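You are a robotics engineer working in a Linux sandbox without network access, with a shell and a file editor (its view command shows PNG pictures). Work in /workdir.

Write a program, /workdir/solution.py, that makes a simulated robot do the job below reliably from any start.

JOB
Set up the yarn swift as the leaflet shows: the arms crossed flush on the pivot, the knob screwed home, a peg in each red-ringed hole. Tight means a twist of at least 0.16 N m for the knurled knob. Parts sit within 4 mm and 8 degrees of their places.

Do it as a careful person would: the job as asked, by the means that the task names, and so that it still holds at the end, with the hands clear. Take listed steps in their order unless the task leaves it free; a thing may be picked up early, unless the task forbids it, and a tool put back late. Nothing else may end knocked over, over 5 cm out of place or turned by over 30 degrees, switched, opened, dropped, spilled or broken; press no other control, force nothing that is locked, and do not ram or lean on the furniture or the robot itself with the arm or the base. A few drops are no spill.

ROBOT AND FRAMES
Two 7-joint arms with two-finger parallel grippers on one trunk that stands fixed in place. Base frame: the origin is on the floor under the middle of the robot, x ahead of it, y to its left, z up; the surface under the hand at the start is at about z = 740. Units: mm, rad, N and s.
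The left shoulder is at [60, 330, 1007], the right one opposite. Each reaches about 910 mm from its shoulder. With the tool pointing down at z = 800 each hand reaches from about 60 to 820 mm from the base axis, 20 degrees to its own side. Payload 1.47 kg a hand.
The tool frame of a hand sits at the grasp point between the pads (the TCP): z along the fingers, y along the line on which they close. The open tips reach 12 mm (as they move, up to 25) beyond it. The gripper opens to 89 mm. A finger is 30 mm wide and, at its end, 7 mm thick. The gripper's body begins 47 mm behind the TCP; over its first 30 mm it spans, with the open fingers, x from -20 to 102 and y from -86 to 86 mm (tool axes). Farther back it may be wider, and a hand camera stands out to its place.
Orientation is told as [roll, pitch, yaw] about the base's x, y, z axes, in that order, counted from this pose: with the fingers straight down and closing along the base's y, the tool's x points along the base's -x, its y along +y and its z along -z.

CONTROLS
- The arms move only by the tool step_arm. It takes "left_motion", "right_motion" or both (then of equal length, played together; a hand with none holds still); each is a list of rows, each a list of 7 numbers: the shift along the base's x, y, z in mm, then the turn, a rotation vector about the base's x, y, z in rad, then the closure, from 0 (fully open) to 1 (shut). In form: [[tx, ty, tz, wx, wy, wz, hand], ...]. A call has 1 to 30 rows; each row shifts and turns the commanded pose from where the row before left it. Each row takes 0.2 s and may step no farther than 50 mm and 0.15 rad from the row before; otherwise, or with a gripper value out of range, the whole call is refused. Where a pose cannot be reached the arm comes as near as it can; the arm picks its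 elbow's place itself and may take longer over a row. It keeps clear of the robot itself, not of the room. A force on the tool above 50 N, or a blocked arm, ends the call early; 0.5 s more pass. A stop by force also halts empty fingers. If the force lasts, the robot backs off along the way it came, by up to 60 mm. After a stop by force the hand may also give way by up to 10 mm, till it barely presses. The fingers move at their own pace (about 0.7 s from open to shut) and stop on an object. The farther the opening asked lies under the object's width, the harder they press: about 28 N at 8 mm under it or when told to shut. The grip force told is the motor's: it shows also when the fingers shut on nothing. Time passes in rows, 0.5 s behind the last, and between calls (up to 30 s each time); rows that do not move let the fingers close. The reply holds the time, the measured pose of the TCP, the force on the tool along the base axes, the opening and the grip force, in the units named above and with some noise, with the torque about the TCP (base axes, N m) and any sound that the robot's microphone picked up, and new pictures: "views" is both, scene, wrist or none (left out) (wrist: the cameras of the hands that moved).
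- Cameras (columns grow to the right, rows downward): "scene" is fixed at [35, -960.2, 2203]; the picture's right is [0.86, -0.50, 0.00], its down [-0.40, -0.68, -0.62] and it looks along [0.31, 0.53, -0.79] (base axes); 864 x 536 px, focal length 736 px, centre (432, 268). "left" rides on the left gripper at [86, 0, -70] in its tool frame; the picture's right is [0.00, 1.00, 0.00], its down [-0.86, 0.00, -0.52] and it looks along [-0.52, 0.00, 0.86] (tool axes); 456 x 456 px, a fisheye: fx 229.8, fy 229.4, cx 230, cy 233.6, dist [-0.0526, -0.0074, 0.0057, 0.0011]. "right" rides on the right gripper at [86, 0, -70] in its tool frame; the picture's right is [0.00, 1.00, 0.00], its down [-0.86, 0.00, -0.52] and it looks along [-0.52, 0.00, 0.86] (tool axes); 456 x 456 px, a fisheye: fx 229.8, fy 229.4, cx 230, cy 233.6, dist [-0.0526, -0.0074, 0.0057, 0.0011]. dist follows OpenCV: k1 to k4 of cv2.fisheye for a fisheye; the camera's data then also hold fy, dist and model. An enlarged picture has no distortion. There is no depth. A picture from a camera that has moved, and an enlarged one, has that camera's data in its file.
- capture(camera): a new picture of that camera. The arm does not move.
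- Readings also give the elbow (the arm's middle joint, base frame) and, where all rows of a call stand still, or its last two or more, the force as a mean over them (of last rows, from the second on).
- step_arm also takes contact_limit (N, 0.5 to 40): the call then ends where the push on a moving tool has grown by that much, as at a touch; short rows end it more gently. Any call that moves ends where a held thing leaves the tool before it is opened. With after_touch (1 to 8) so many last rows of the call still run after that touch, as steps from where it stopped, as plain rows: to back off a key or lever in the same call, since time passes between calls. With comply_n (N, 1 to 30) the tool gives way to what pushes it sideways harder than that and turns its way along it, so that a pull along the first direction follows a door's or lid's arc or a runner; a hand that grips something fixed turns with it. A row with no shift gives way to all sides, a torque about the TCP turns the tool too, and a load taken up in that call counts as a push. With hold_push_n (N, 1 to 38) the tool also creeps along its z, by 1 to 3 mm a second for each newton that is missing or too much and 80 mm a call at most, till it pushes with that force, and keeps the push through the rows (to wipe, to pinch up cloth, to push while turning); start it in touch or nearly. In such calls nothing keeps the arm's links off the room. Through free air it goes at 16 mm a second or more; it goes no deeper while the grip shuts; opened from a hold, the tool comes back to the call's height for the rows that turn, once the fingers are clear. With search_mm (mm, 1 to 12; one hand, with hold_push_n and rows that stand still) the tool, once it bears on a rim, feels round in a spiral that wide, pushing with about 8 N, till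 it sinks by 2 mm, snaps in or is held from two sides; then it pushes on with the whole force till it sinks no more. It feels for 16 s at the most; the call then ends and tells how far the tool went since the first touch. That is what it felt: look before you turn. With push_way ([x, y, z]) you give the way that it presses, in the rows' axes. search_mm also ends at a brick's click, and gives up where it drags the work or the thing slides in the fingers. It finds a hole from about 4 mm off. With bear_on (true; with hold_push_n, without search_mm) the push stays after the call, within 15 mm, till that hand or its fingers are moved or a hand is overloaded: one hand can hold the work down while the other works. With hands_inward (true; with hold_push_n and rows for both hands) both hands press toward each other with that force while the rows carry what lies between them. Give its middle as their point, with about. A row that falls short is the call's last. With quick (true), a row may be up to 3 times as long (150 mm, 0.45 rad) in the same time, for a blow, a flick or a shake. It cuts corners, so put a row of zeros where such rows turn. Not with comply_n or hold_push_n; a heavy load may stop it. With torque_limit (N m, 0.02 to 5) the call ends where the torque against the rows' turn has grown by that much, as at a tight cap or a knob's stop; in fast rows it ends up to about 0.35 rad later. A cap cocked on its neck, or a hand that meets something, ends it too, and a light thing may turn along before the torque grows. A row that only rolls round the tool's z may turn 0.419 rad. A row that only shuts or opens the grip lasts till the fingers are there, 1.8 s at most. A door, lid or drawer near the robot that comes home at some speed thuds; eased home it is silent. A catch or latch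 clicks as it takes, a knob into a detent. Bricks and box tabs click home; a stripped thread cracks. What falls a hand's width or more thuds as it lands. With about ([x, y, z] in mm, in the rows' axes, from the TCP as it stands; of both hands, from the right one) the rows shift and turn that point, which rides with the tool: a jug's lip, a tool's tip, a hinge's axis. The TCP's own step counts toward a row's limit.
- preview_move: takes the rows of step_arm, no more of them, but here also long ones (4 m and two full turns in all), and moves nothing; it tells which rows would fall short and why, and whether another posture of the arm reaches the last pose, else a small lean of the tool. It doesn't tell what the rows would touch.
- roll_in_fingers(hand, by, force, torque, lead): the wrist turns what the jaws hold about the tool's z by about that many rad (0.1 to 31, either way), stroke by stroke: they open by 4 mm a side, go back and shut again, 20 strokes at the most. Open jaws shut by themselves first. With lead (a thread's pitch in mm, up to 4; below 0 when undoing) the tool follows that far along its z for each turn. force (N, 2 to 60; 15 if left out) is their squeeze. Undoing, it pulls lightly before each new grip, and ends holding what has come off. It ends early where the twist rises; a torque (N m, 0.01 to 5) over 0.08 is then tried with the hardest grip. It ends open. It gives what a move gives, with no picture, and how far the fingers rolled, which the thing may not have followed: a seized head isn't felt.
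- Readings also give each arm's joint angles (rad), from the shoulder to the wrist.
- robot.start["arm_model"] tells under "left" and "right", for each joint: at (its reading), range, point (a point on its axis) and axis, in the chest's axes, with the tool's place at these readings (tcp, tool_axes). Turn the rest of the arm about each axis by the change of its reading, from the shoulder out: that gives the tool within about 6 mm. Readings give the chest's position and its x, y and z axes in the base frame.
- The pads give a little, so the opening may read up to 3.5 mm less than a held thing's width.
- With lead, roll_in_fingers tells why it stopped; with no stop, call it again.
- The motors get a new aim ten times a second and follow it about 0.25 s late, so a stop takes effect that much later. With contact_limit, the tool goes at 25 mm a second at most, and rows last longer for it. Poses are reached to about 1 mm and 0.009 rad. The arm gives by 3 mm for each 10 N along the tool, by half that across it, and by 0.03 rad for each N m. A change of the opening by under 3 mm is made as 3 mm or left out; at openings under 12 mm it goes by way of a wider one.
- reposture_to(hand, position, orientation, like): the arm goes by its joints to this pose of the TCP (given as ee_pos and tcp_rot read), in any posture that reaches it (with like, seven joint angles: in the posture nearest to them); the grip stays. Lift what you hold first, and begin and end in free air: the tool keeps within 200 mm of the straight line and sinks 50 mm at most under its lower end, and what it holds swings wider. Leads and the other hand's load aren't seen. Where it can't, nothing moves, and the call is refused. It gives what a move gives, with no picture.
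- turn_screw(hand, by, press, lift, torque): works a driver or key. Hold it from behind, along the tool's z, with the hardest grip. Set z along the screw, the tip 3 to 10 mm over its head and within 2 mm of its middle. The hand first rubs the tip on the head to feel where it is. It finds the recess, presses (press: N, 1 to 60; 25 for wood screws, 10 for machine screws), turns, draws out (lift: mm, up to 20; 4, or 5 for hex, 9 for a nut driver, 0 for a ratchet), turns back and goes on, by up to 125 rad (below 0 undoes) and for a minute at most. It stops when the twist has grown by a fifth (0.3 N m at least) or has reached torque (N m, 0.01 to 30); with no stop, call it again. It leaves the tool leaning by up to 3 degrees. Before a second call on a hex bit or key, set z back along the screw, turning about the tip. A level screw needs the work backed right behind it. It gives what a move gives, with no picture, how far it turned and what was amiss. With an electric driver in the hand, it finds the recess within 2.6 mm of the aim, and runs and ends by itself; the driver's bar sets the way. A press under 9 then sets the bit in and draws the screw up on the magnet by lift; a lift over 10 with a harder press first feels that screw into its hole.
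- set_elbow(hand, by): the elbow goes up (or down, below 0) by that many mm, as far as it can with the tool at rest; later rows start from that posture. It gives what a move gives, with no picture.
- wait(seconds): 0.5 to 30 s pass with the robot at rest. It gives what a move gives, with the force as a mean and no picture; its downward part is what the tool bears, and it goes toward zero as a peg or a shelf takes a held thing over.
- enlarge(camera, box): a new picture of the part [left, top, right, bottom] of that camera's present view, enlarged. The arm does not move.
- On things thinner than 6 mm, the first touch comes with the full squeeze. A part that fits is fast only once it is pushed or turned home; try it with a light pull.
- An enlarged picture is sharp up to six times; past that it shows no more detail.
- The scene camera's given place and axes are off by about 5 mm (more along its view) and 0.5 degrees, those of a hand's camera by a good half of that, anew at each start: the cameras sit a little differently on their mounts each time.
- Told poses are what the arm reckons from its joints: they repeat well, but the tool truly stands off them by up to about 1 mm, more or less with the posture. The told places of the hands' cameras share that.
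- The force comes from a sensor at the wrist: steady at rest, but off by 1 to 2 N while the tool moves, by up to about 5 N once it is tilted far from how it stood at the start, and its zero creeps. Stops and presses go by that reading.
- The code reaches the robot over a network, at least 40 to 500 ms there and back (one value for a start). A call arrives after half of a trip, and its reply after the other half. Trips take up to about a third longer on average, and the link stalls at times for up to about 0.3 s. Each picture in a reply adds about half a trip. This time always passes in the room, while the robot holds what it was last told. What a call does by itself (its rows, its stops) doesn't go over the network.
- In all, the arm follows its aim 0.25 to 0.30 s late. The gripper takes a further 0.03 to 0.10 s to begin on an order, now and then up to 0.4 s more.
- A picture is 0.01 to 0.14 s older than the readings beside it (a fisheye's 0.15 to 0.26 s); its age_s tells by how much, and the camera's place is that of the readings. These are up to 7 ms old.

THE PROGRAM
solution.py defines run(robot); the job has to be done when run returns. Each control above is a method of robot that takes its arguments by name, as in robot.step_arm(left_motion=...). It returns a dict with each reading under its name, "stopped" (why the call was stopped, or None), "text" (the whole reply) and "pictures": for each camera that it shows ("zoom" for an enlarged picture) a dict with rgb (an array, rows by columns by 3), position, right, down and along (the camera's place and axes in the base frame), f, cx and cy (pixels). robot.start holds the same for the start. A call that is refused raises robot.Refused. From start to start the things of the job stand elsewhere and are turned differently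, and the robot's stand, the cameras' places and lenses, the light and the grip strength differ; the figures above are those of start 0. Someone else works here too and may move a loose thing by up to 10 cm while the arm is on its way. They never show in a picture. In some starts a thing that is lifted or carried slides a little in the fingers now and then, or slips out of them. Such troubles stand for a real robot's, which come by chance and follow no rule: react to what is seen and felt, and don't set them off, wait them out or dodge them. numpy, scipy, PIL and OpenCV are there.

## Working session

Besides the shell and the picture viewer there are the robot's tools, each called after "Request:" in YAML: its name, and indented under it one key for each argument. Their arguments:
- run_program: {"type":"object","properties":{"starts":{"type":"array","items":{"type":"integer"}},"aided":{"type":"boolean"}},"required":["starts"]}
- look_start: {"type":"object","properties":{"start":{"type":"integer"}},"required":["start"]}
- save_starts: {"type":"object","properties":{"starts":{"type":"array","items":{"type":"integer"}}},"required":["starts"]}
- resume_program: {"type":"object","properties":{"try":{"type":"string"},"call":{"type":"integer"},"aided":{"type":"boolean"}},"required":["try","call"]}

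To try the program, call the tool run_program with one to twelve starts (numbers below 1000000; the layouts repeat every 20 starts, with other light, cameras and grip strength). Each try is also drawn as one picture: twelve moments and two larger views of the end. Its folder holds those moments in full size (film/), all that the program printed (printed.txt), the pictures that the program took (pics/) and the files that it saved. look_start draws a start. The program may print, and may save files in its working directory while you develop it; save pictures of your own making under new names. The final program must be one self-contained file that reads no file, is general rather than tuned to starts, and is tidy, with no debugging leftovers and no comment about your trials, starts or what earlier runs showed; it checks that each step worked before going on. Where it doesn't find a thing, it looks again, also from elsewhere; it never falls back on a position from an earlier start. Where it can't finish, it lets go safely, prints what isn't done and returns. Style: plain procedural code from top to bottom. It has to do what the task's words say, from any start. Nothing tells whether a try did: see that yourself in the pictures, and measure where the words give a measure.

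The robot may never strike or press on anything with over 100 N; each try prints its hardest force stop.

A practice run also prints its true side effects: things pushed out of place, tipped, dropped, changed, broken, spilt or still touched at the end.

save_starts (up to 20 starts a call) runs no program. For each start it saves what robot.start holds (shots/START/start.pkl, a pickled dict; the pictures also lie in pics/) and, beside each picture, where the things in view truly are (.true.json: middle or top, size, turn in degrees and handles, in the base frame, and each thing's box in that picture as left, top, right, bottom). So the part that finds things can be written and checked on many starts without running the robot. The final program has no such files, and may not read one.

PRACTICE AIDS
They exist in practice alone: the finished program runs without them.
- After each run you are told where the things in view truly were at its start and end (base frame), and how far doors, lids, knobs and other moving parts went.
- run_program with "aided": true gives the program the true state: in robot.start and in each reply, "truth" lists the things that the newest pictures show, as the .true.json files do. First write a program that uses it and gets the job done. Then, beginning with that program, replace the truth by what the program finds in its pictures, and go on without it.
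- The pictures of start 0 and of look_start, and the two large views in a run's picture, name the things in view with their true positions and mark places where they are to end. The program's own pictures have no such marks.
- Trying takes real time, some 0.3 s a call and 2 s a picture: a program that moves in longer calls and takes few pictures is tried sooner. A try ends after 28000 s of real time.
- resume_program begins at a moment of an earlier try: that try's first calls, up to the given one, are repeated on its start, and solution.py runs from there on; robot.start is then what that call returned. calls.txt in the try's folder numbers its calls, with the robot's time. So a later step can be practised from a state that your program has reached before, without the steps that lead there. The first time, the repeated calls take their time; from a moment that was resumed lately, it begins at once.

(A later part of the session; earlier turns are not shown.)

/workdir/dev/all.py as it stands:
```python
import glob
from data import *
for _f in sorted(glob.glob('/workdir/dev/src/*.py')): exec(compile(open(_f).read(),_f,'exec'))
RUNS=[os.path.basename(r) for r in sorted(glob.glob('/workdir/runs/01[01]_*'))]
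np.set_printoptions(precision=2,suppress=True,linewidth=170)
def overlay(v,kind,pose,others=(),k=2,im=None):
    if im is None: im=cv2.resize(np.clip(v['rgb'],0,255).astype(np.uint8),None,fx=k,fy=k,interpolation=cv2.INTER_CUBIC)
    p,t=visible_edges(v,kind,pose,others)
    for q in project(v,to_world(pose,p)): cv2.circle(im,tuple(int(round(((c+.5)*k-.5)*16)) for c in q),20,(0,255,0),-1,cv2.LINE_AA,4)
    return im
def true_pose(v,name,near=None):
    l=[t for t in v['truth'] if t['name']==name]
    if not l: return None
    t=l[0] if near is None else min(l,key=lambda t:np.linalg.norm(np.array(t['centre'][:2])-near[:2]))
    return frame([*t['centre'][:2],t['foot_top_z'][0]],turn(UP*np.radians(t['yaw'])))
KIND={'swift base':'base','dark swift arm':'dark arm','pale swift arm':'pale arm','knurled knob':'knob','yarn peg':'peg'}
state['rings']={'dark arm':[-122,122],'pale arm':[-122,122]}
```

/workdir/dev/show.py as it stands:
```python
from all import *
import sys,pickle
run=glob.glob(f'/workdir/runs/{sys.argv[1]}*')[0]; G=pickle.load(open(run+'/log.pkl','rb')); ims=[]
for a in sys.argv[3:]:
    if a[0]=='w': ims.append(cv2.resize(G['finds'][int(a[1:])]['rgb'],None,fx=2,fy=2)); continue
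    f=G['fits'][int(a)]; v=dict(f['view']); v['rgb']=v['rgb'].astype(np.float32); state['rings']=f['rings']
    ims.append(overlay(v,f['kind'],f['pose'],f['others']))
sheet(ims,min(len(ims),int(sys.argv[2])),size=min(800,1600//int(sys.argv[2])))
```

```bash
cd /workdir/runs/014_start1; sed -n '/cross/,/Traceback/p' log.txt | cut -c1-150; cd ../../dev; python show.py 014 3 10 12 13
```

```text
92s cross 127.5
100s    view-tool [-1.14, 1.21, 0.0] [-0.02, 0.03, -0.04]
100s  fit 6 dark arm  0.94 d [-1.13, 0.03, -0.18] [0.05, 0.1, 0.09] at [630.83, 196.05, 739.82]
104s  steer [0.62, -0.26, 0.45]
111s fetched dark arm left w 32.1 lean -0.0 twist 0.25
114s    view-tool [-0.31, 1.43, 0.24] [-0.05, -0.08, 0.09]
114s  fit 7 dark arm held 0.94 d [1.27, 0.57, -0.16] [0.05, 0.04, -0.05] at [656.92, 20.5, 836.58]
114s    view-tool [-0.4, 1.37, 0.33] [-0.05, -0.09, 0.09]
114s  fit 8 base  0.91 d [-0.18, 0.04, -0.42] [-0.18, -0.09, 0.0] at [605.93, -18.01, 739.58]
114s put [578.85, 16.2, 815.51] hold [43.79, -0.52, 25.8]
127s  steer [-0.04, -0.46, -0.59]
127s h 36 believed [-0.11, -0.62, 34.99] F [0.3, -0.1, -1.4]
127s    view-tool [-0.19, 1.29, -0.06] [0.05, -0.08, -0.03]
127s  fit 9 dark arm held 0.92 d [0.01, 0.03, -0.02] [0.04, -0.12, -0.05] at [604.71, -19.23, 825.05]
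127s    view-tool [-0.24, 1.36, -0.15] [0.06, -0.08, -0.03]
127s  fit 10 base  0.97 d [-0.08, 0.18, 0.03] [-0.17, -0.03, -0.0] at [605.94, -18.08, 740.03]
127s    seen [605.84, -18.66, 825.06] [605.8, -18.23, 810.03]
138s  steer [0.24, 0.24, -0.1]
138s h 21 believed [0.18, 0.05, 20.54] F [2.4, 2.5, -1.5]
138s    view-tool [-0.42, 1.48, 0.38] [-0.05, -0.1, 0.01]
138s  fit 11 dark arm held 0.91 d [-0.0, -0.01, -0.13] [-0.08, -0.06, -0.01] at [604.62, -18.52, 809.99]
138s    view-tool [-0.42, 1.47, 0.28] [-0.04, -0.1, 0.02]
138s  fit 12 base  0.93 d [-0.09, 0.29, -0.08] [-0.19, -0.06, -0.0] at [605.86, -18.12, 739.92]
138s    seen [606.1, -17.98, 810.46] [605.72, -18.32, 809.92]
138s    view-tool [-0.35, 1.39, 0.28] [-0.04, -0.1, 0.02]
138s  fit 13 dark arm held 0.85 d [-0.61, -1.43, -0.55] [0.01, 0.64, -0.03] at [604.54, -18.29, 809.9]
144s    view-tool [-0.06, 1.33, -0.07] [0.03, -0.06, -0.05]
144s  fit 14 dark arm held 0.94 d [0.02, -0.04, 0.07] [0.08, 0.09, 0.02] at [553.01, -57.96, 835.43]
144s    view-tool [-0.06, 1.33, 0.02] [0.03, -0.07, -0.05]
144s  fit 15 base  0.87 d [-0.08, 0.2, 0.35] [-0.13, -0.01, -0.0] at [605.9, -18.12, 740.35]
144s put [578.83, 16.24, 816.3] hold [43.84, -0.48, 25.81]
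154s  steer [0.06, -0.27, 0.46]
154s h 36 believed [-0.02, -0.34, 36.81] F [-0.1, -0.3, -1.4]
154s    view-tool [-0.52, 1.61, 0.52] [0.05, -0.07, -0.06]
154s  fit 16 dark arm held 0.9 d [0.03, 0.02, 0.11] [0.06, 0.07, -0.03] at [604.34, -18.96, 826.29]
154s    view-tool [-0.46, 1.53, 0.42] [0.05, -0.07, -0.06]
154s  fit 17 base  0.97 d [-0.03, -0.04, 0.15] [-0.18, -0.04, 0.0] at [606.06, -18.0, 740.15]
154s    seen [605.9, -18.47, 826.87] [605.92, -18.17, 810.15]
161s  steer [0.04, 0.27, -0.34]
161s h 21 believed [-0.03, 0.19, 21.07] F [2.4, 0.8, -1.1]
161s    view-tool [-0.36, 1.23, 0.35] [0.0, 0.02, -0.02]
161s  fit 18 dark arm held 0.89 d [-0.0, 0.07, 0.07] [-0.0, 0.04, -0.04] at [604.72, -18.35, 810.77]
161s    view-tool [-0.45, 1.18, 0.34] [0.0, 0.01, -0.03]
161s  fit 19 base  0.94 d [-0.04, 0.05, -0.12] [-0.2, -0.02, -0.0] at [606.01, -18.07, 739.88]
161s    seen [605.9, -17.91, 811.11] [605.84, -18.23, 809.88]
161s    view-tool [-0.45, 1.17, 0.34] [0.0, 0.01, -0.02]
161s  fit 20 dark arm held 0.86 d [-0.73, -1.2, -0.68] [0.01, 0.36, 0.05] at [604.48, -18.0, 810.42]
165s Traceback (most recent call last):
```

```bash
cd /workdir && ls dev dev/src runs && cat dev/build.sh && cat dev/src/10_robot.py
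```

```text
dev:
all.py
ba.py
ba2.py
ba3.py
build.sh
c1.py
c2.py
data.py
e1.py
e2.py
e3.py
e4.py
e5.py
e6.py
lib0.py
m.png
meas.py
mont.py
ov.py
scenes0.png
scenes1.png
scenes2.png
scenes3.png
scenes4.png
show.py
spy.py
src
t.py
tf.py
tp.py
x1.py

dev/src:
10_robot.py
20_parts.py
30_fit.py
35_find.py
40_plan.py
50_look.py
60_job.py

runs:
002_start0
003_start0
004_start9
005_start9
006_start9
007_start9
008_start9
009_start9
010_start12
010_start5
011_start0
011_start1
011_start2
011_start3
011_start4
011_start6
011_start7
011_start8
011_start9
012_start0
013_start1
014_start1
#!/bin/bash
cd /workdir/dev; cat src/*.py > ../solution.py; [ "$1" = dev ] && cat spy.py >> ../solution.py; python -m py_compile ../solution.py && wc -l ../solution.py
"""Assemble the yarn swift: dark arm, pale arm, knob, then a peg in each ringed hole."""
import numpy as np
import cv2
from scipy.ndimage import gaussian_filter1d
from scipy.optimize import least_squares
from scipy.spatial.transform import Rotation

HANDS = ('left', 'right')
UP = np.array([0.0, 0.0, 1.0])
TABLE = 740.0

# The robot (mm, rad).
TOOL_DOWN = np.diag([-1.0, 1.0, -1.0])
FULL_OPEN = 88.9
WRIST_BEHIND, WRIST_ASIDE, WRIST_REACH = 246.6, 76.3, 638.0
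TWIST_RANGE = 2.6

state = {}


class Trouble(Exception):
    """A step did not work out."""


# ---------------------------------------------------------------- geometry

def frame(position=(0, 0, 0), axes=np.eye(3)):
    pose = np.eye(4)
    pose[:3, :3], pose[:3, 3] = axes, position
    return pose


def turn(vector):
    return Rotation.from_rotvec(vector).as_matrix()


def turn_vector(axes):
    return Rotation.from_matrix(axes).as_rotvec()


def unit(vector):
    return vector / (np.linalg.norm(vector, axis=-1, keepdims=True) + 1e-12)


def heading(angle):
    return np.array([np.cos(angle), np.sin(angle), 0.0])


def bearing(vector):
    return np.arctan2(vector[1], vector[0])


def wrap(angle, period=2 * np.pi):
    return (angle + period / 2) % period - period / 2


def to_world(pose, points):
    return np.asarray(points) @ pose[:3, :3].T + pose[:3, 3]


def to_local(pose, points):
    return (np.asarray(points) - pose[:3, 3]) @ pose[:3, :3]


def shifted(pose, shift):
    return frame(pose[:3, 3] + shift, pose[:3, :3])


def spun(pose, angle):
    """The pose turned about its own z."""
    return pose @ frame(axes=turn(UP * angle))


def circled(pose, middle, angle):
    """The pose turned about the vertical through a point."""
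    return frame(middle + turn(UP * angle) @ (pose[:3, 3] - middle), turn(UP * angle) @ pose[:3, :3])


def at_height(pose, height):
    return frame([*pose[:2, 3], height], pose[:3, :3])


def apart(one, other):
    """Level distance between two poses."""
    return np.linalg.norm(one[:2, 3] - other[:2, 3])


def swing_between(start, end):
    """The shortest turn that takes one unit vector to another, as a rotation vector."""
    cross = np.cross(start, end)
    return unit(cross) * np.arctan2(np.linalg.norm(cross), start @ end)


def tool_axes(facing, lean=0.0):
    """Fingers down, the camera on the side `facing`; a lean raises the camera."""
    return turn(UP * (facing + np.pi)) @ TOOL_DOWN @ turn([0, lean, 0])


# ---------------------------------------------------------------- the arms

def wrist_line(hand, pose):
    """From the shoulder to where the tool's axis passes the wrist."""
    return pose[:3, 3] - WRIST_BEHIND * pose[:3, 2] - state['shoulder'][hand]


def swing_and_twist(hand, pose):
    """The tool's tilt from straight down, and the camera's side counted from straight outward."""
    swing = swing_between(-UP, pose[:3, 2])
    facing = bearing(turn(-swing) @ pose[:3, 0])
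    return swing, wrap(facing - bearing(wrist_line(hand, pose)))


def reach_margin(hand, pose):
    """How far (roughly in mm) a tool pose lies inside what the arm does in its plain posture."""
    line, along = wrist_line(hand, pose), pose[:3, 2]
    stretch = np.linalg.norm(line - WRIST_ASIDE * unit(line - (line @ along) * along))
    level = np.linalg.norm(line[:2])
    twist = swing_and_twist(hand, pose)[1]
    forearm = np.arctan2(line[2], level - WRIST_ASIDE) - np.arccos(min(stretch / 650, 1.0)) - 0.22
    forearm = np.cos(forearm) * heading(bearing(line)) + np.sin(forearm) * UP
    wrist_bend = np.arccos(np.clip(forearm @ along, -1, 1))
    return min(WRIST_REACH - stretch, level - 230, 200 * (TWIST_RANGE - abs(twist)),
               200 * (wrist_bend - 0.3))


def poses_between(hand, start, goal, count, start_twist=None):
    """Poses on the straight way to the goal; the wrist turns through the middle of its range."""
    (swing0, twist0), (swing1, twist1) = swing_and_twist(hand, start), swing_and_twist(hand, goal)
    facing0 = bearing(wrist_line(hand, start)) + (twist0 if start_twist is None else start_twist)
    facing1 = bearing(wrist_line(hand, goal)) + twist1
    return [frame(start[:3, 3] + share * (goal[:3, 3] - start[:3, 3]),
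                  turn(swing0 + share * (swing1 - swing0))
                  @ tool_axes(facing0 + share * (facing1 - facing0)))
            for share in np.linspace(0, 1, count + 1)[1:]]


def read(hand, what):
    return np.array(state['reading'][f'{hand}_{what}'], float)


def tool_pose(hand):
    axes = Rotation.from_euler('xyz', read(hand, 'tcp_rot')).as_matrix() @ TOOL_DOWN
    return frame(read(hand, 'ee_pos'), axes)


def wrist_twist(hand):
    """The twist of the present aim, on the side where the last joint really stands."""
    joint = read(hand, 'joint angles')[6] * (1 if hand == 'left' else -1)
    return joint + wrap(swing_and_twist(hand, state['aim'][hand])[1] - joint)


def play(hand, poses, **options):
    """Lead one hand through the poses, a row each. Tells why it stopped, or None."""
    closure = float(np.clip(1 - state['width'][hand] / FULL_OPEN, 0, 1))
    for first in range(0, len(poses), 30):
        rows, last = [], state['aim'][hand]
        for pose in poses[first:first + 30]:
            step = [*(pose[:3, 3] - last[:3, 3]), *turn_vector(pose[:3, :3] @ last[:3, :3].T)]
            rows.append([round(float(value), 6) + 0.0 for value in step] + [closure])
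            last = pose
        reply = state['reading'] = state['robot'].step_arm(**{hand + '_motion': rows}, **options)
        stop = reply['stopped'] or ('out of reach' if 'out of reach' in reply['text'] else None)
        state['aim'][hand] = tool_pose(hand) if stop else last
        if stop:
            return stop
    return None


def move(hand, *goals, step=35.0, rest=1, **options):
    """Go in straight lines through the tool poses, standing still for `rest` rows at each."""
    start, twist, poses = state['aim'][hand], wrist_twist(hand), []
    for goal in goals:
        way = [start] + poses_between(hand, start, goal, 4, twist)
        angle = max(np.linalg.norm(turn_vector(b[:3, :3] @ a[:3, :3].T)) for a, b in zip(way, way[1:]))
        count = int(np.ceil(max(np.linalg.norm(goal[:3, 3] - start[:3, 3]) / step, 4 * angle / 0.13) - 1e-3))
        if count:
            poses += poses_between(hand, start, goal, count, twist) + [goal] * rest
            start, twist = goal, None
    return play(hand, poses, **options)


def set_fingers(hand, width):
    state['width'][hand] = width
    play(hand, [state['aim'][hand]] * 3)
    return float(read(hand, 'width'))


def finger_reach(width):
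    """How far the finger tips stand beyond the TCP at this opening."""
    return np.sqrt(55.0 ** 2 - (width / 2 - 9.0) ** 2) - 30.0


def level_elbow(hand):
    if abs(read(hand, 'joint angles')[2]) > 0.45:
        state['reading'] = state['robot'].set_elbow(hand=hand, by=200)
        state['aim'][hand] = tool_pose(hand)


def high_pose(hand, azimuth, radius, lean=0.0):
    """A pose high above the table, at a bearing and distance from the shoulder."""
    place = state['shoulder'][hand] + radius * heading(azimuth)
    return frame([place[0], place[1], TABLE + 320], tool_axes(azimuth, lean))


def park_pose(hand):
    return high_pose(hand, 1.0 if hand == 'left' else -1.0, 340)


# ---------------------------------------------------------------- pictures

def camera_pose(picture):
    axes = np.column_stack([picture['right'], picture['down'], picture['along']])
    return frame(picture['position'], Rotation.from_matrix(axes).as_matrix())


def make_view(picture, hand):
    view = {key: picture.get(key) for key in ('f', 'fy', 'cx', 'cy', 'dist')}
    told = camera_pose(picture)
    view.update(rgb=np.asarray(picture['rgb'], np.float32), told=told, pose=told @ state['camera error'][hand],
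                tool=told @ np.linalg.inv(state['mount'][hand]), width=float(read(hand, 'width')),
                held=state['held'].get(hand))
    return view


def project(view, points):
    """Pixel places of points of the base frame."""
    x, y, z = np.moveaxis(to_local(view['pose'], points), -1, 0)
    if view['dist'] is None:
        scale = 1 / np.maximum(z, 1e-3)
    else:
        radius = np.hypot(x, y) + 1e-9
        angle = np.minimum(np.arctan2(radius, z), 1.5)
        scale = angle * np.polyval([*view['dist'][::-1], 1.0], angle ** 2) / radius
    return np.stack([view['f'] * x * scale + view['cx'],
                     (view['fy'] or view['f']) * y * scale + view['cy']], -1)


def in_picture(view, pixels, margin):
    size = np.array(view['rgb'].shape[1::-1])
    seen = ((pixels > margin) & (pixels < size - 1 - margin)).all(-1)
    if view['dist'] is not None:
        seen &= np.linalg.norm(pixels - [view['cx'], view['cy']], axis=-1) < 1.02 * view['f']
    return seen


def sample(image, pixels):
    return cv2.remap(image, pixels.astype(np.float32), None, cv2.INTER_LINEAR, borderMode=cv2.BORDER_REPLICATE)


def capture(hand):
    return make_view(state['robot'].capture(camera=hand)['pictures'][hand], hand)


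def close_up(hand, points):
    """An enlarged picture of the hand's camera that takes in these points."""
    lens = dict(state['lens'][hand], pose=tool_pose(hand) @ state['mount'][hand] @ state['camera error'][hand])
    size = np.array(lens['rgb'].shape[1::-1])
    pixels = np.clip(project(lens, points), 0.13 * size, 0.87 * size)
    half = max(np.ptp(pixels, axis=0).max() / 2 + 4, size.min() / 12)
    half = min(half, 0.26 * size.min())
    middle = np.clip((pixels.min(0) + pixels.max(0)) / 2, half + 0.08 * size, 0.92 * size - half)
    box = [int(value) for value in (*(middle - half), *(middle + half))]
    return make_view(state['robot'].enlarge(camera=hand, box=box)['pictures']['zoom'], hand)


def connect(robot):
    """Take over the robot's readings, shoulders and cameras as they are at the start."""
    start = robot.start
    chest = frame(start['chest position'], np.array(start['chest axes']).T)
    state.clear()
    state.update(robot=robot, reading=start, aim={}, width={}, shoulder={}, mount={}, lens={}, held={})
    state['camera error'] = {hand: np.eye(4) for hand in HANDS}
    for hand in HANDS:
        picture = start['pictures'][hand]
        state['aim'][hand], state['width'][hand] = tool_pose(hand), FULL_OPEN
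        state['shoulder'][hand] = to_world(chest, start['arm_model'][hand]['point'][1])
        state['mount'][hand] = np.linalg.inv(tool_pose(hand)) @ camera_pose(picture)
        state['lens'][hand] = make_view(picture, hand)
```

```bash
cd /workdir && cat dev/src/20_parts.py dev/src/30_fit.py dev/src/35_find.py
```

```text
# ---------------------------------------------------------------- the parts

# Each part's frame has its origin in the middle of its underside (a peg's: at its tip), z up.
ARM_LENGTH, ARM_WIDTH, ARM_HEIGHT, NOTCH = 360.0, 32.0, 18.0, 33.0
PEG_HOLES, PEG_HOLE, PIVOT_HOLE, RING = (85.0, 122.0, 159.0), 10.5, 9.5, (12.6, 19.0)
BASE_RADIUS, HUB_TOP, THREAD_FOOT, THREAD_START, STUD_TOP, PITCH = 81.9, 50.0, 68.5, 76.0, 82.0, 1.25
KNOB_HEIGHT, PEG_LENGTH, PEG_TIP, HOLDER_FLOOR = 23.0, 106.0, 13.0, 7.0
LEAFLET_WIDTH, LEAFLET_DEPTH, LEAFLET_HEIGHT = 420.0, 193.0, 265.0

# Turned parts: (radius, height) from the bottom up.
PROFILES = {
    'base': [(BASE_RADIUS, 0.7), (BASE_RADIUS, 9), (36, 13), (28, 22), (28, HUB_TOP), (4, HUB_TOP),
             (4, THREAD_FOOT), (4, 80), (3, STUD_TOP)],
    'knob': [(10.8, 0), (10.8, 4), (16.7, 7), (16.7, 20), (14, KNOB_HEIGHT)],
    'peg': [(4, 0), (5, 1.5), (5, PEG_TIP), (8, PEG_TIP), (8, 88), (11, 93), (11, 101), (6, PEG_LENGTH)],
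}
ARMS = ('dark arm', 'pale arm')

# Where the fingers take a part, how wide it is there, and how far they open for it.
GRIP_POINT = {'knob': (0, 0, 13.5), 'peg': (0, 0, 97), **dict.fromkeys(ARMS, (-42, 0, 9))}
GRIP_WIDTH = {'knob': 34.0, 'peg': 22.0, **dict.fromkeys(ARMS, ARM_WIDTH)}
OPENING = {'knob': 52.0, 'peg': 40.0, **dict.fromkeys(ARMS, 48.0)}

# Where the parts go, in the frame of the swift: the base's, turned with the dark arm.
SEATS = {'dark arm': frame(UP * HUB_TOP), 'pale arm': spun(frame(UP * HUB_TOP), np.pi / 2),
         'knob': frame(UP * THREAD_START)}


def circle(middle, radius, count):
    spokes = np.array([heading(angle) for angle in np.arange(count) * 2 * np.pi / count])
    return np.asarray(middle) + radius * spokes, np.cross(UP, spokes)


def segment(start, end, count):
    start, end = np.array(start, float), np.array(end, float)
    shares = (np.arange(count)[:, None] + 0.5) / count
    return start + shares * (end - start), np.tile(unit(end - start), (count, 1))


def turned_edges(profile, eye):
    """The rims of a turned part, and the outlines of its upright stretches as seen from the eye."""
    edges = [circle(UP * height, radius, int(16 + 1.6 * radius)) for radius, height in profile]
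    for (radius, low), (other, high) in zip(profile, profile[1:]):
        if radius == other and np.hypot(*eye[:2]) > 1.5 * radius:
            for side in (-1, 1):
                spoke = radius * heading(bearing(eye) + side * np.arccos(radius / np.hypot(*eye[:2])))
                edges.append(segment(spoke + UP * low, spoke + UP * high, int(2 + (high - low) / 4)))
    return edges


def arm_edges(kind):
    """The rims of an arm's top, of its holes and rings, and of its notch."""
    end, side, gap, top = ARM_LENGTH / 2, ARM_WIDTH / 2, NOTCH / 2, ARM_HEIGHT
    middle = top / 2 if kind == 'dark arm' else top
    edges = [circle(UP * middle, PIVOT_HOLE / 2, 24)]
    for way in (-1, 1):
        edges += [segment([way * gap, y, top], [way * end, y, top], 40) for y in (-side, side)]
        edges += [segment([-gap, way * side, middle], [gap, way * side, middle], 8),
                  segment([way * end, -side, top], [way * end, side, top], 8),
                  segment([way * gap, -side, top], [way * gap, side, top], 12)]
        edges += [circle([way * hole, 0, top], PEG_HOLE / 2, 16) for hole in PEG_HOLES]
    return edges + [circle([x, 0, top], size / 2, 24) for x in state['rings'].get(kind, ()) for size in RING]


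def inside(kind, points, slack=0.0):
    """Which points (in the part's frame) lie within the part, grown by the slack."""
    x, y, z = np.moveaxis(points, -1, 0)
    if kind in PROFILES:
        radii, heights = np.array(PROFILES[kind]).T
        return (np.hypot(x, y) < np.interp(z, heights, radii) + slack) & (z > -slack) & (z < heights[-1] + slack)
    notch = (abs(x) < NOTCH / 2 - slack) & (z > ARM_HEIGHT / 2 + slack) & (kind == 'dark arm')
    return ((abs(x) < ARM_LENGTH / 2 + slack) & (abs(y) < ARM_WIDTH / 2 + slack)
            & (abs(z - ARM_HEIGHT / 2) < ARM_HEIGHT / 2 + slack) & ~notch)


def behind_gripper(view, points):
    """Which points the fingers or the gripper's body hide from a hand's camera."""
    eye, points = to_local(view['tool'], view['pose'][:3, 3]), to_local(view['tool'], points)
    rays = points - eye
    hidden = rays[..., 0] < -2.4 * rays[..., 2]
    for x in np.linspace(-16, 16, 5):
        share = (x - eye[0]) / np.minimum(rays[..., 0], -1e-6)
        y, z = eye[1] + share * rays[..., 1], eye[2] + share * rays[..., 2]
        out, back = abs(y) - view['width'] / 2, finger_reach(view['width']) + 1.5 - z
        hidden |= (share < 1) & (back > 0) & (out > -1) & (out < 13 + 0.5 * back)
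    return hidden


def visible_edges(view, kind, pose, others=()):
    """Points on the part's edges that the camera can see, and the edges' directions there."""
    eye = to_local(pose, view['pose'][:3, 3])
    edges = turned_edges(PROFILES[kind], eye) if kind in PROFILES else arm_edges(kind)
    points, tangents = (np.vstack(column) for column in zip(*edges))
    seen = in_picture(view, project(view, to_world(pose, points)), 8) & ~behind_gripper(view, to_world(pose, points))
    points, tangents = points[seen], tangents[seen]
    rays = points[:, None] + unit(eye - points)[:, None] * np.geomspace(0.5, 160, 90)[:, None]
    hidden = inside(kind, rays, -0.1).any(1)
    for other, place in others:
        hidden |= inside(other, to_local(place, to_world(pose, rays)), 0.7).any(1)
    return points[~hidden], tangents[~hidden]


# ---------------------------------------------------------------- fitting edges

def edge_peaks(view, pixels, normals, reach):
    """Along each normal, the offsets (px) and strengths (0..1) of the clearest colour steps."""
    offsets = np.arange(-reach, reach + 1.0)
    line = pixels[:, None] + offsets[:, None] * normals[:, None]
    aside = normals[:, None, ::-1] * [1, -1]
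    colour = np.mean([sample(view['rgb'], line + shift * aside) for shift in np.linspace(-3, 3, 7)], 0)
    slope = gaussian_filter1d(colour, 1.3, axis=1, order=1)
    grey = slope.mean(-1, keepdims=True)
    size = np.linalg.norm(grey + 3 * (slope - grey), axis=-1) / (colour.mean((1, 2))[:, None] + 30)
    before, here, after = size[:, :-2], size[:, 1:-1], size[:, 2:]
    clear = (here > before) & (here >= after) & (here > 0.012) & in_picture(view, line[:, 1:-1], 5)
    places = offsets[1:-1] + 0.5 * (after - before) / np.maximum(2 * here - before - after, 1e-6)
    strengths = clear * here ** 2 / (here ** 2 + 0.03 ** 2)
    best = np.argsort(-strengths, axis=1)[:, :6]
    return np.take_along_axis(places * clear, best, 1), np.take_along_axis(strengths, best, 1)


def nudged(pose, change, pivot):
    """The pose shifted and turned along its own axes, about a point of its own."""
    axes = turn(change[3:])
    return pose @ frame(change[:3] + pivot - axes @ pivot, axes)


def fit(view, kind, guess, spread, pivot=(0, 0, 0), others=()):
    """Lay a part's edges on a picture. `spread` is how far the guess may be off (mm, rad) along
    the part's axes; `others` are parts that may hide it. Gives the pose and the share of edges met."""
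    spread, pivot, change = np.array(spread, float), np.array(pivot, float), np.zeros(6)
    random, share = np.random.default_rng(0), 0.0
    for rough in (True, False, False):
        pose = nudged(guess, change * spread, pivot)
        points, tangents = visible_edges(view, kind, pose, others)
        if len(points) < 20:
            return pose, 0.0
        pixels = project(view, to_world(pose, points))
        normals = unit(project(view, to_world(pose, points + 0.1 * tangents)) - pixels)[:, ::-1] * [1, -1]
        moved = [project(view, to_world(nudged(guess, (change + 0.01 * step) * spread, pivot), points))
                 for step in np.eye(6)]
        slopes = ((np.array(moved) - pixels) * normals).sum(-1) / 0.01
        scatter = np.median(np.linalg.norm(slopes, axis=0))
        places, strengths = edge_peaks(view, pixels, normals, int(np.clip(3 * scatter, 10, 110)) if rough else 7)
        places = places + (change @ slopes)[:, None]
        pixel = np.linalg.norm(to_world(pose, pivot) - view['pose'][:3, 3]) / view['f']
        trust = min(1.0, 60 / len(points)) / (0.5 ** 2 + (0.15 / pixel) ** 2)

        def agreement(changes, width):
            misses = places - (changes @ slopes)[..., None]
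            return strengths * np.exp(-0.5 * (misses / width) ** 2)

        def merit(changes, width):
            return agreement(changes, width).max(-1).mean(-1) - 0.004 * (changes ** 2).sum(-1)

        trials, widths = change[None], [1.5, 1.2, 1.0, 1.0]
        if rough:
            widths = np.geomspace(max(scatter / 4, 1.5), 1.5, 8)
            trials = random.normal(size=(1200, 6)) * np.linspace(0.3, 1.5, 1200)[:, None]
            trials = trials[np.argsort(-merit(trials, widths[0]))[:24]]
        for width in widths:
            weights = agreement(trials, width)
            weights = trust * weights / (weights.sum(-1, keepdims=True) + 0.2)
            normal = np.einsum('tn,in,jn->tij', weights.sum(-1), slopes, slopes) + np.eye(6)
            trials = np.linalg.solve(normal, ((weights * places).sum(-1) @ slopes.T)[..., None])[..., 0]
        change = trials[np.argmax(merit(trials, 1.5))]
        share = float(agreement(change, 1.5).max(-1).mean())
    return nudged(guess, change * spread, pivot), share


def camera_error(views, places, height):
    """How a camera really sits, from its views of one point at a known height; and the worst miss left."""
    rays = [to_local(view['pose'], place) for view, place in zip(views, places)]

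    def misses(values):
        error = frame(values[:3], turn(values[3:6]))
        found = np.array([to_world(view['told'] @ error, ray) for view, ray in zip(views, rays)])
        return np.r_[(found - [*values[6:], height]).ravel(), 0.1 * values[:3], 70 * values[3:6]]

    best = least_squares(misses, [0, 0, 0, 0, 0, 0, *places[0][:2]], x_scale='jac')
    return frame(best.x[:3], turn(best.x[3:6])), abs(best.fun[:-6]).max()


# ---------------------------------------------------------------- finding things

CELL = 3.0
COLOURS = ('wood', 'pale', 'dark', 'red', 'brass', 'light', 'white')


def ramp(values, low, high):
    return np.clip((values - low) / (high - low), 0, 1)


def colour_maps(view):
    """For each pixel, how much it has of each of the COLOURS, judged against the greys in view."""
    if 'colours' not in view:
        logs = np.log(cv2.GaussianBlur(view['rgb'], (0, 0), 0.6) + 8)
        tints = np.dstack([logs[..., 0] - logs[..., 1], logs[..., 1] - logs[..., 2], logs.mean(-1)])
        upper = tints[:2 * len(tints) // 3]
        grey = (abs(upper[..., 0]) < 0.16) & (abs(upper[..., 1] - 0.05) < 0.16) & (upper[..., 2] > 4.2)
        red, yellow, light = np.moveaxis(tints - (np.median(upper[grey], 0) if grey.any() else 0), -1, 0)
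        wood = ramp(red + yellow, 0.15, 0.4) * ramp(red, 0.03, 0.12) * ramp(yellow - red, -0.6, -0.3)
        pale = ramp(yellow - red, -0.08, 0.04)
        glare = ramp(cv2.morphologyEx(light, cv2.MORPH_TOPHAT, np.ones((61, 61))), 0.35, 0.6) * (light > 0.3)
        maps = [wood, wood * pale, wood * (1 - pale), ramp(red - yellow, 0.25, 0.65),
                np.maximum(wood * pale, glare), light / 0.4, np.maximum(light, -0.05) / 0.3 * (1 - wood)]
        view['colours'] = np.dstack(maps).astype(np.float32)
    return view['colours']


def top_view(views, grid, height):
    """The colours on a level grid at this height above the table, merged from the views that see it."""
    points = np.dstack([grid, np.full(grid.shape[:2], TABLE + height)])
    total, weights = 0.0, 0.0
    for view in views:
        pixels, rays = project(view, points), view['pose'][:3, 3] - points
        seen = in_picture(view, pixels, 2) & ~behind_gripper(view, points)
        if view['held']:
            balls = part_balls(view['held']['kind'])
            for middle, radius in zip(to_world(view['tool'] @ view['held']['hold'], balls[:, :3]), balls[:, 3]):
                line = view['pose'][:3, 3] - middle
                seen &= unit(rays) @ unit(line) < np.cos((radius + 4) / np.linalg.norm(line))
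        weight = ramp(cv2.distanceTransform(seen.astype(np.uint8), cv2.DIST_L2, 3), 1, 25)
        weight = weight * (100 * rays[..., 2] / (rays ** 2).sum(-1)) ** 3
        total, weights = total + weight[..., None] * sample(colour_maps(view), pixels), weights + weight
    with np.errstate(invalid='ignore'):
        return (total / weights[..., None]).astype(np.float32)


def ring_pairs(more, more_height, less, less_height, count=12):
    return list(zip(circle(UP * more_height, more, count)[0], circle(UP * less_height, less, count)[0]))


def pattern(kind):
    """What marks a thing: groups of (colour, pairs), where each pair's first point has more of the
    colour than its second; and the turns about the vertical that are to be tried."""
    if kind == 'base':
        return [('wood', ring_pairs(20, HUB_TOP, 62, 10)), ('light', ring_pairs(92, 10, 72, 10, 16))], [0.0]
    if kind == 'knob':
        pairs = ring_pairs(10, KNOB_HEIGHT, 27, KNOB_HEIGHT, 16)
        groups = [('brass', pairs[first:first + 2]) for first in range(0, 16, 2)]
        return groups + [('pale', ring_pairs(14, KNOB_HEIGHT, 30, KNOB_HEIGHT))], [0.0]
    if kind == 'peg':
        height = PEG_LENGTH - 7
        return [('red', ring_pairs(6, height, 19, height)), ('red', ring_pairs(0, height, 26, height))], [0.0]
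    if kind == 'leaflet':
        half, slope = LEAFLET_WIDTH / 2, LEAFLET_DEPTH / LEAFLET_HEIGHT
        groups = [[([5, y, 0], [-9, y, 0]) for y in np.linspace(10 - half, half - 10, 16)]]
        groups += [[([slope * z + x, way * (half - 5), z], [slope * z + x, way * (half + 9), z])
                    for z in (0, 40, 80) for x in (8, 20)] for way in (-1, 1)]
        return [('white', pairs) for pairs in groups[:1] + groups], np.arange(-1.2, 1.2, 0.03)
    top, end = ARM_HEIGHT, ARM_LENGTH / 2
    groups = [[([way * x, side * 10, top], [way * x, side * 29, top]) for x in (30, 65, 103, 140, 172) for side in (-1, 1)]
              for way in (-1, 1)]
    groups.append([([way * (end - 7), y, top], [way * (end + 9), y, top]) for way in (-1, 1) for y in (-7, 7)])
    return [(kind.split()[0], pairs) for pairs in groups], np.arange(0, np.pi, 0.04)


def find(views, kind, middle, reach, count=1, floor=0.0):
    """The likeliest places of a thing within `reach` of a point, as (score from 0 to 1, pose), best first."""
    groups, angles = pattern(kind)
    groups = [(COLOURS.index(colour), np.array(pairs, float)) for colour, pairs in groups]
    points = np.vstack([pairs.reshape(-1, 3) for _, pairs in groups])
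    rim, cells = int(np.hypot(*points.T[:2]).max() / CELL) + 2, (np.ones(2) * reach / CELL).astype(int)
    axes = [middle[axis] + CELL * np.arange(-cells[axis] - rim, cells[axis] + rim + 1) for axis in (0, 1)]
    grid = np.dstack(np.meshgrid(*axes, indexing='ij'))
    tops = {height: np.moveaxis(top_view(views, grid, floor + height), -1, 0).copy() for height in set(points[:, 2])}

    def probe(colour, point):
        row, column = np.round(point[:2] / CELL).astype(int) + rim
        return tops[point[2]][colour, row:row + 2 * cells[0] + 1, column:column + 2 * cells[1] + 1]

    best, best_angle = np.zeros(2 * cells + 1), np.zeros(2 * cells + 1)
    for angle in angles:
        score = 1.0
        for colour, pairs in groups:
            pairs = np.round(pairs @ turn(UP * angle).T, 6)
            steps = sum(np.nan_to_num(np.clip(probe(colour, more) - probe(colour, less), -1, 1), nan=0.2)
                        for more, less in pairs)
            score = score * np.maximum(steps / len(pairs), 0) ** (1 / len(groups))
        best_angle[score > best], best = angle, np.maximum(best, score)
    grid, found = grid[rim:-rim, rim:-rim], []
    for _ in range(count):
        cell = np.unravel_index(np.argmax(best), best.shape)
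        found.append((float(best[cell]), frame([*grid[cell], TABLE + floor], turn(UP * best_angle[cell]))))
        best[np.linalg.norm(grid - grid[cell], axis=-1) < max(30, 0.8 * CELL * rim)] = 0
    return found
```

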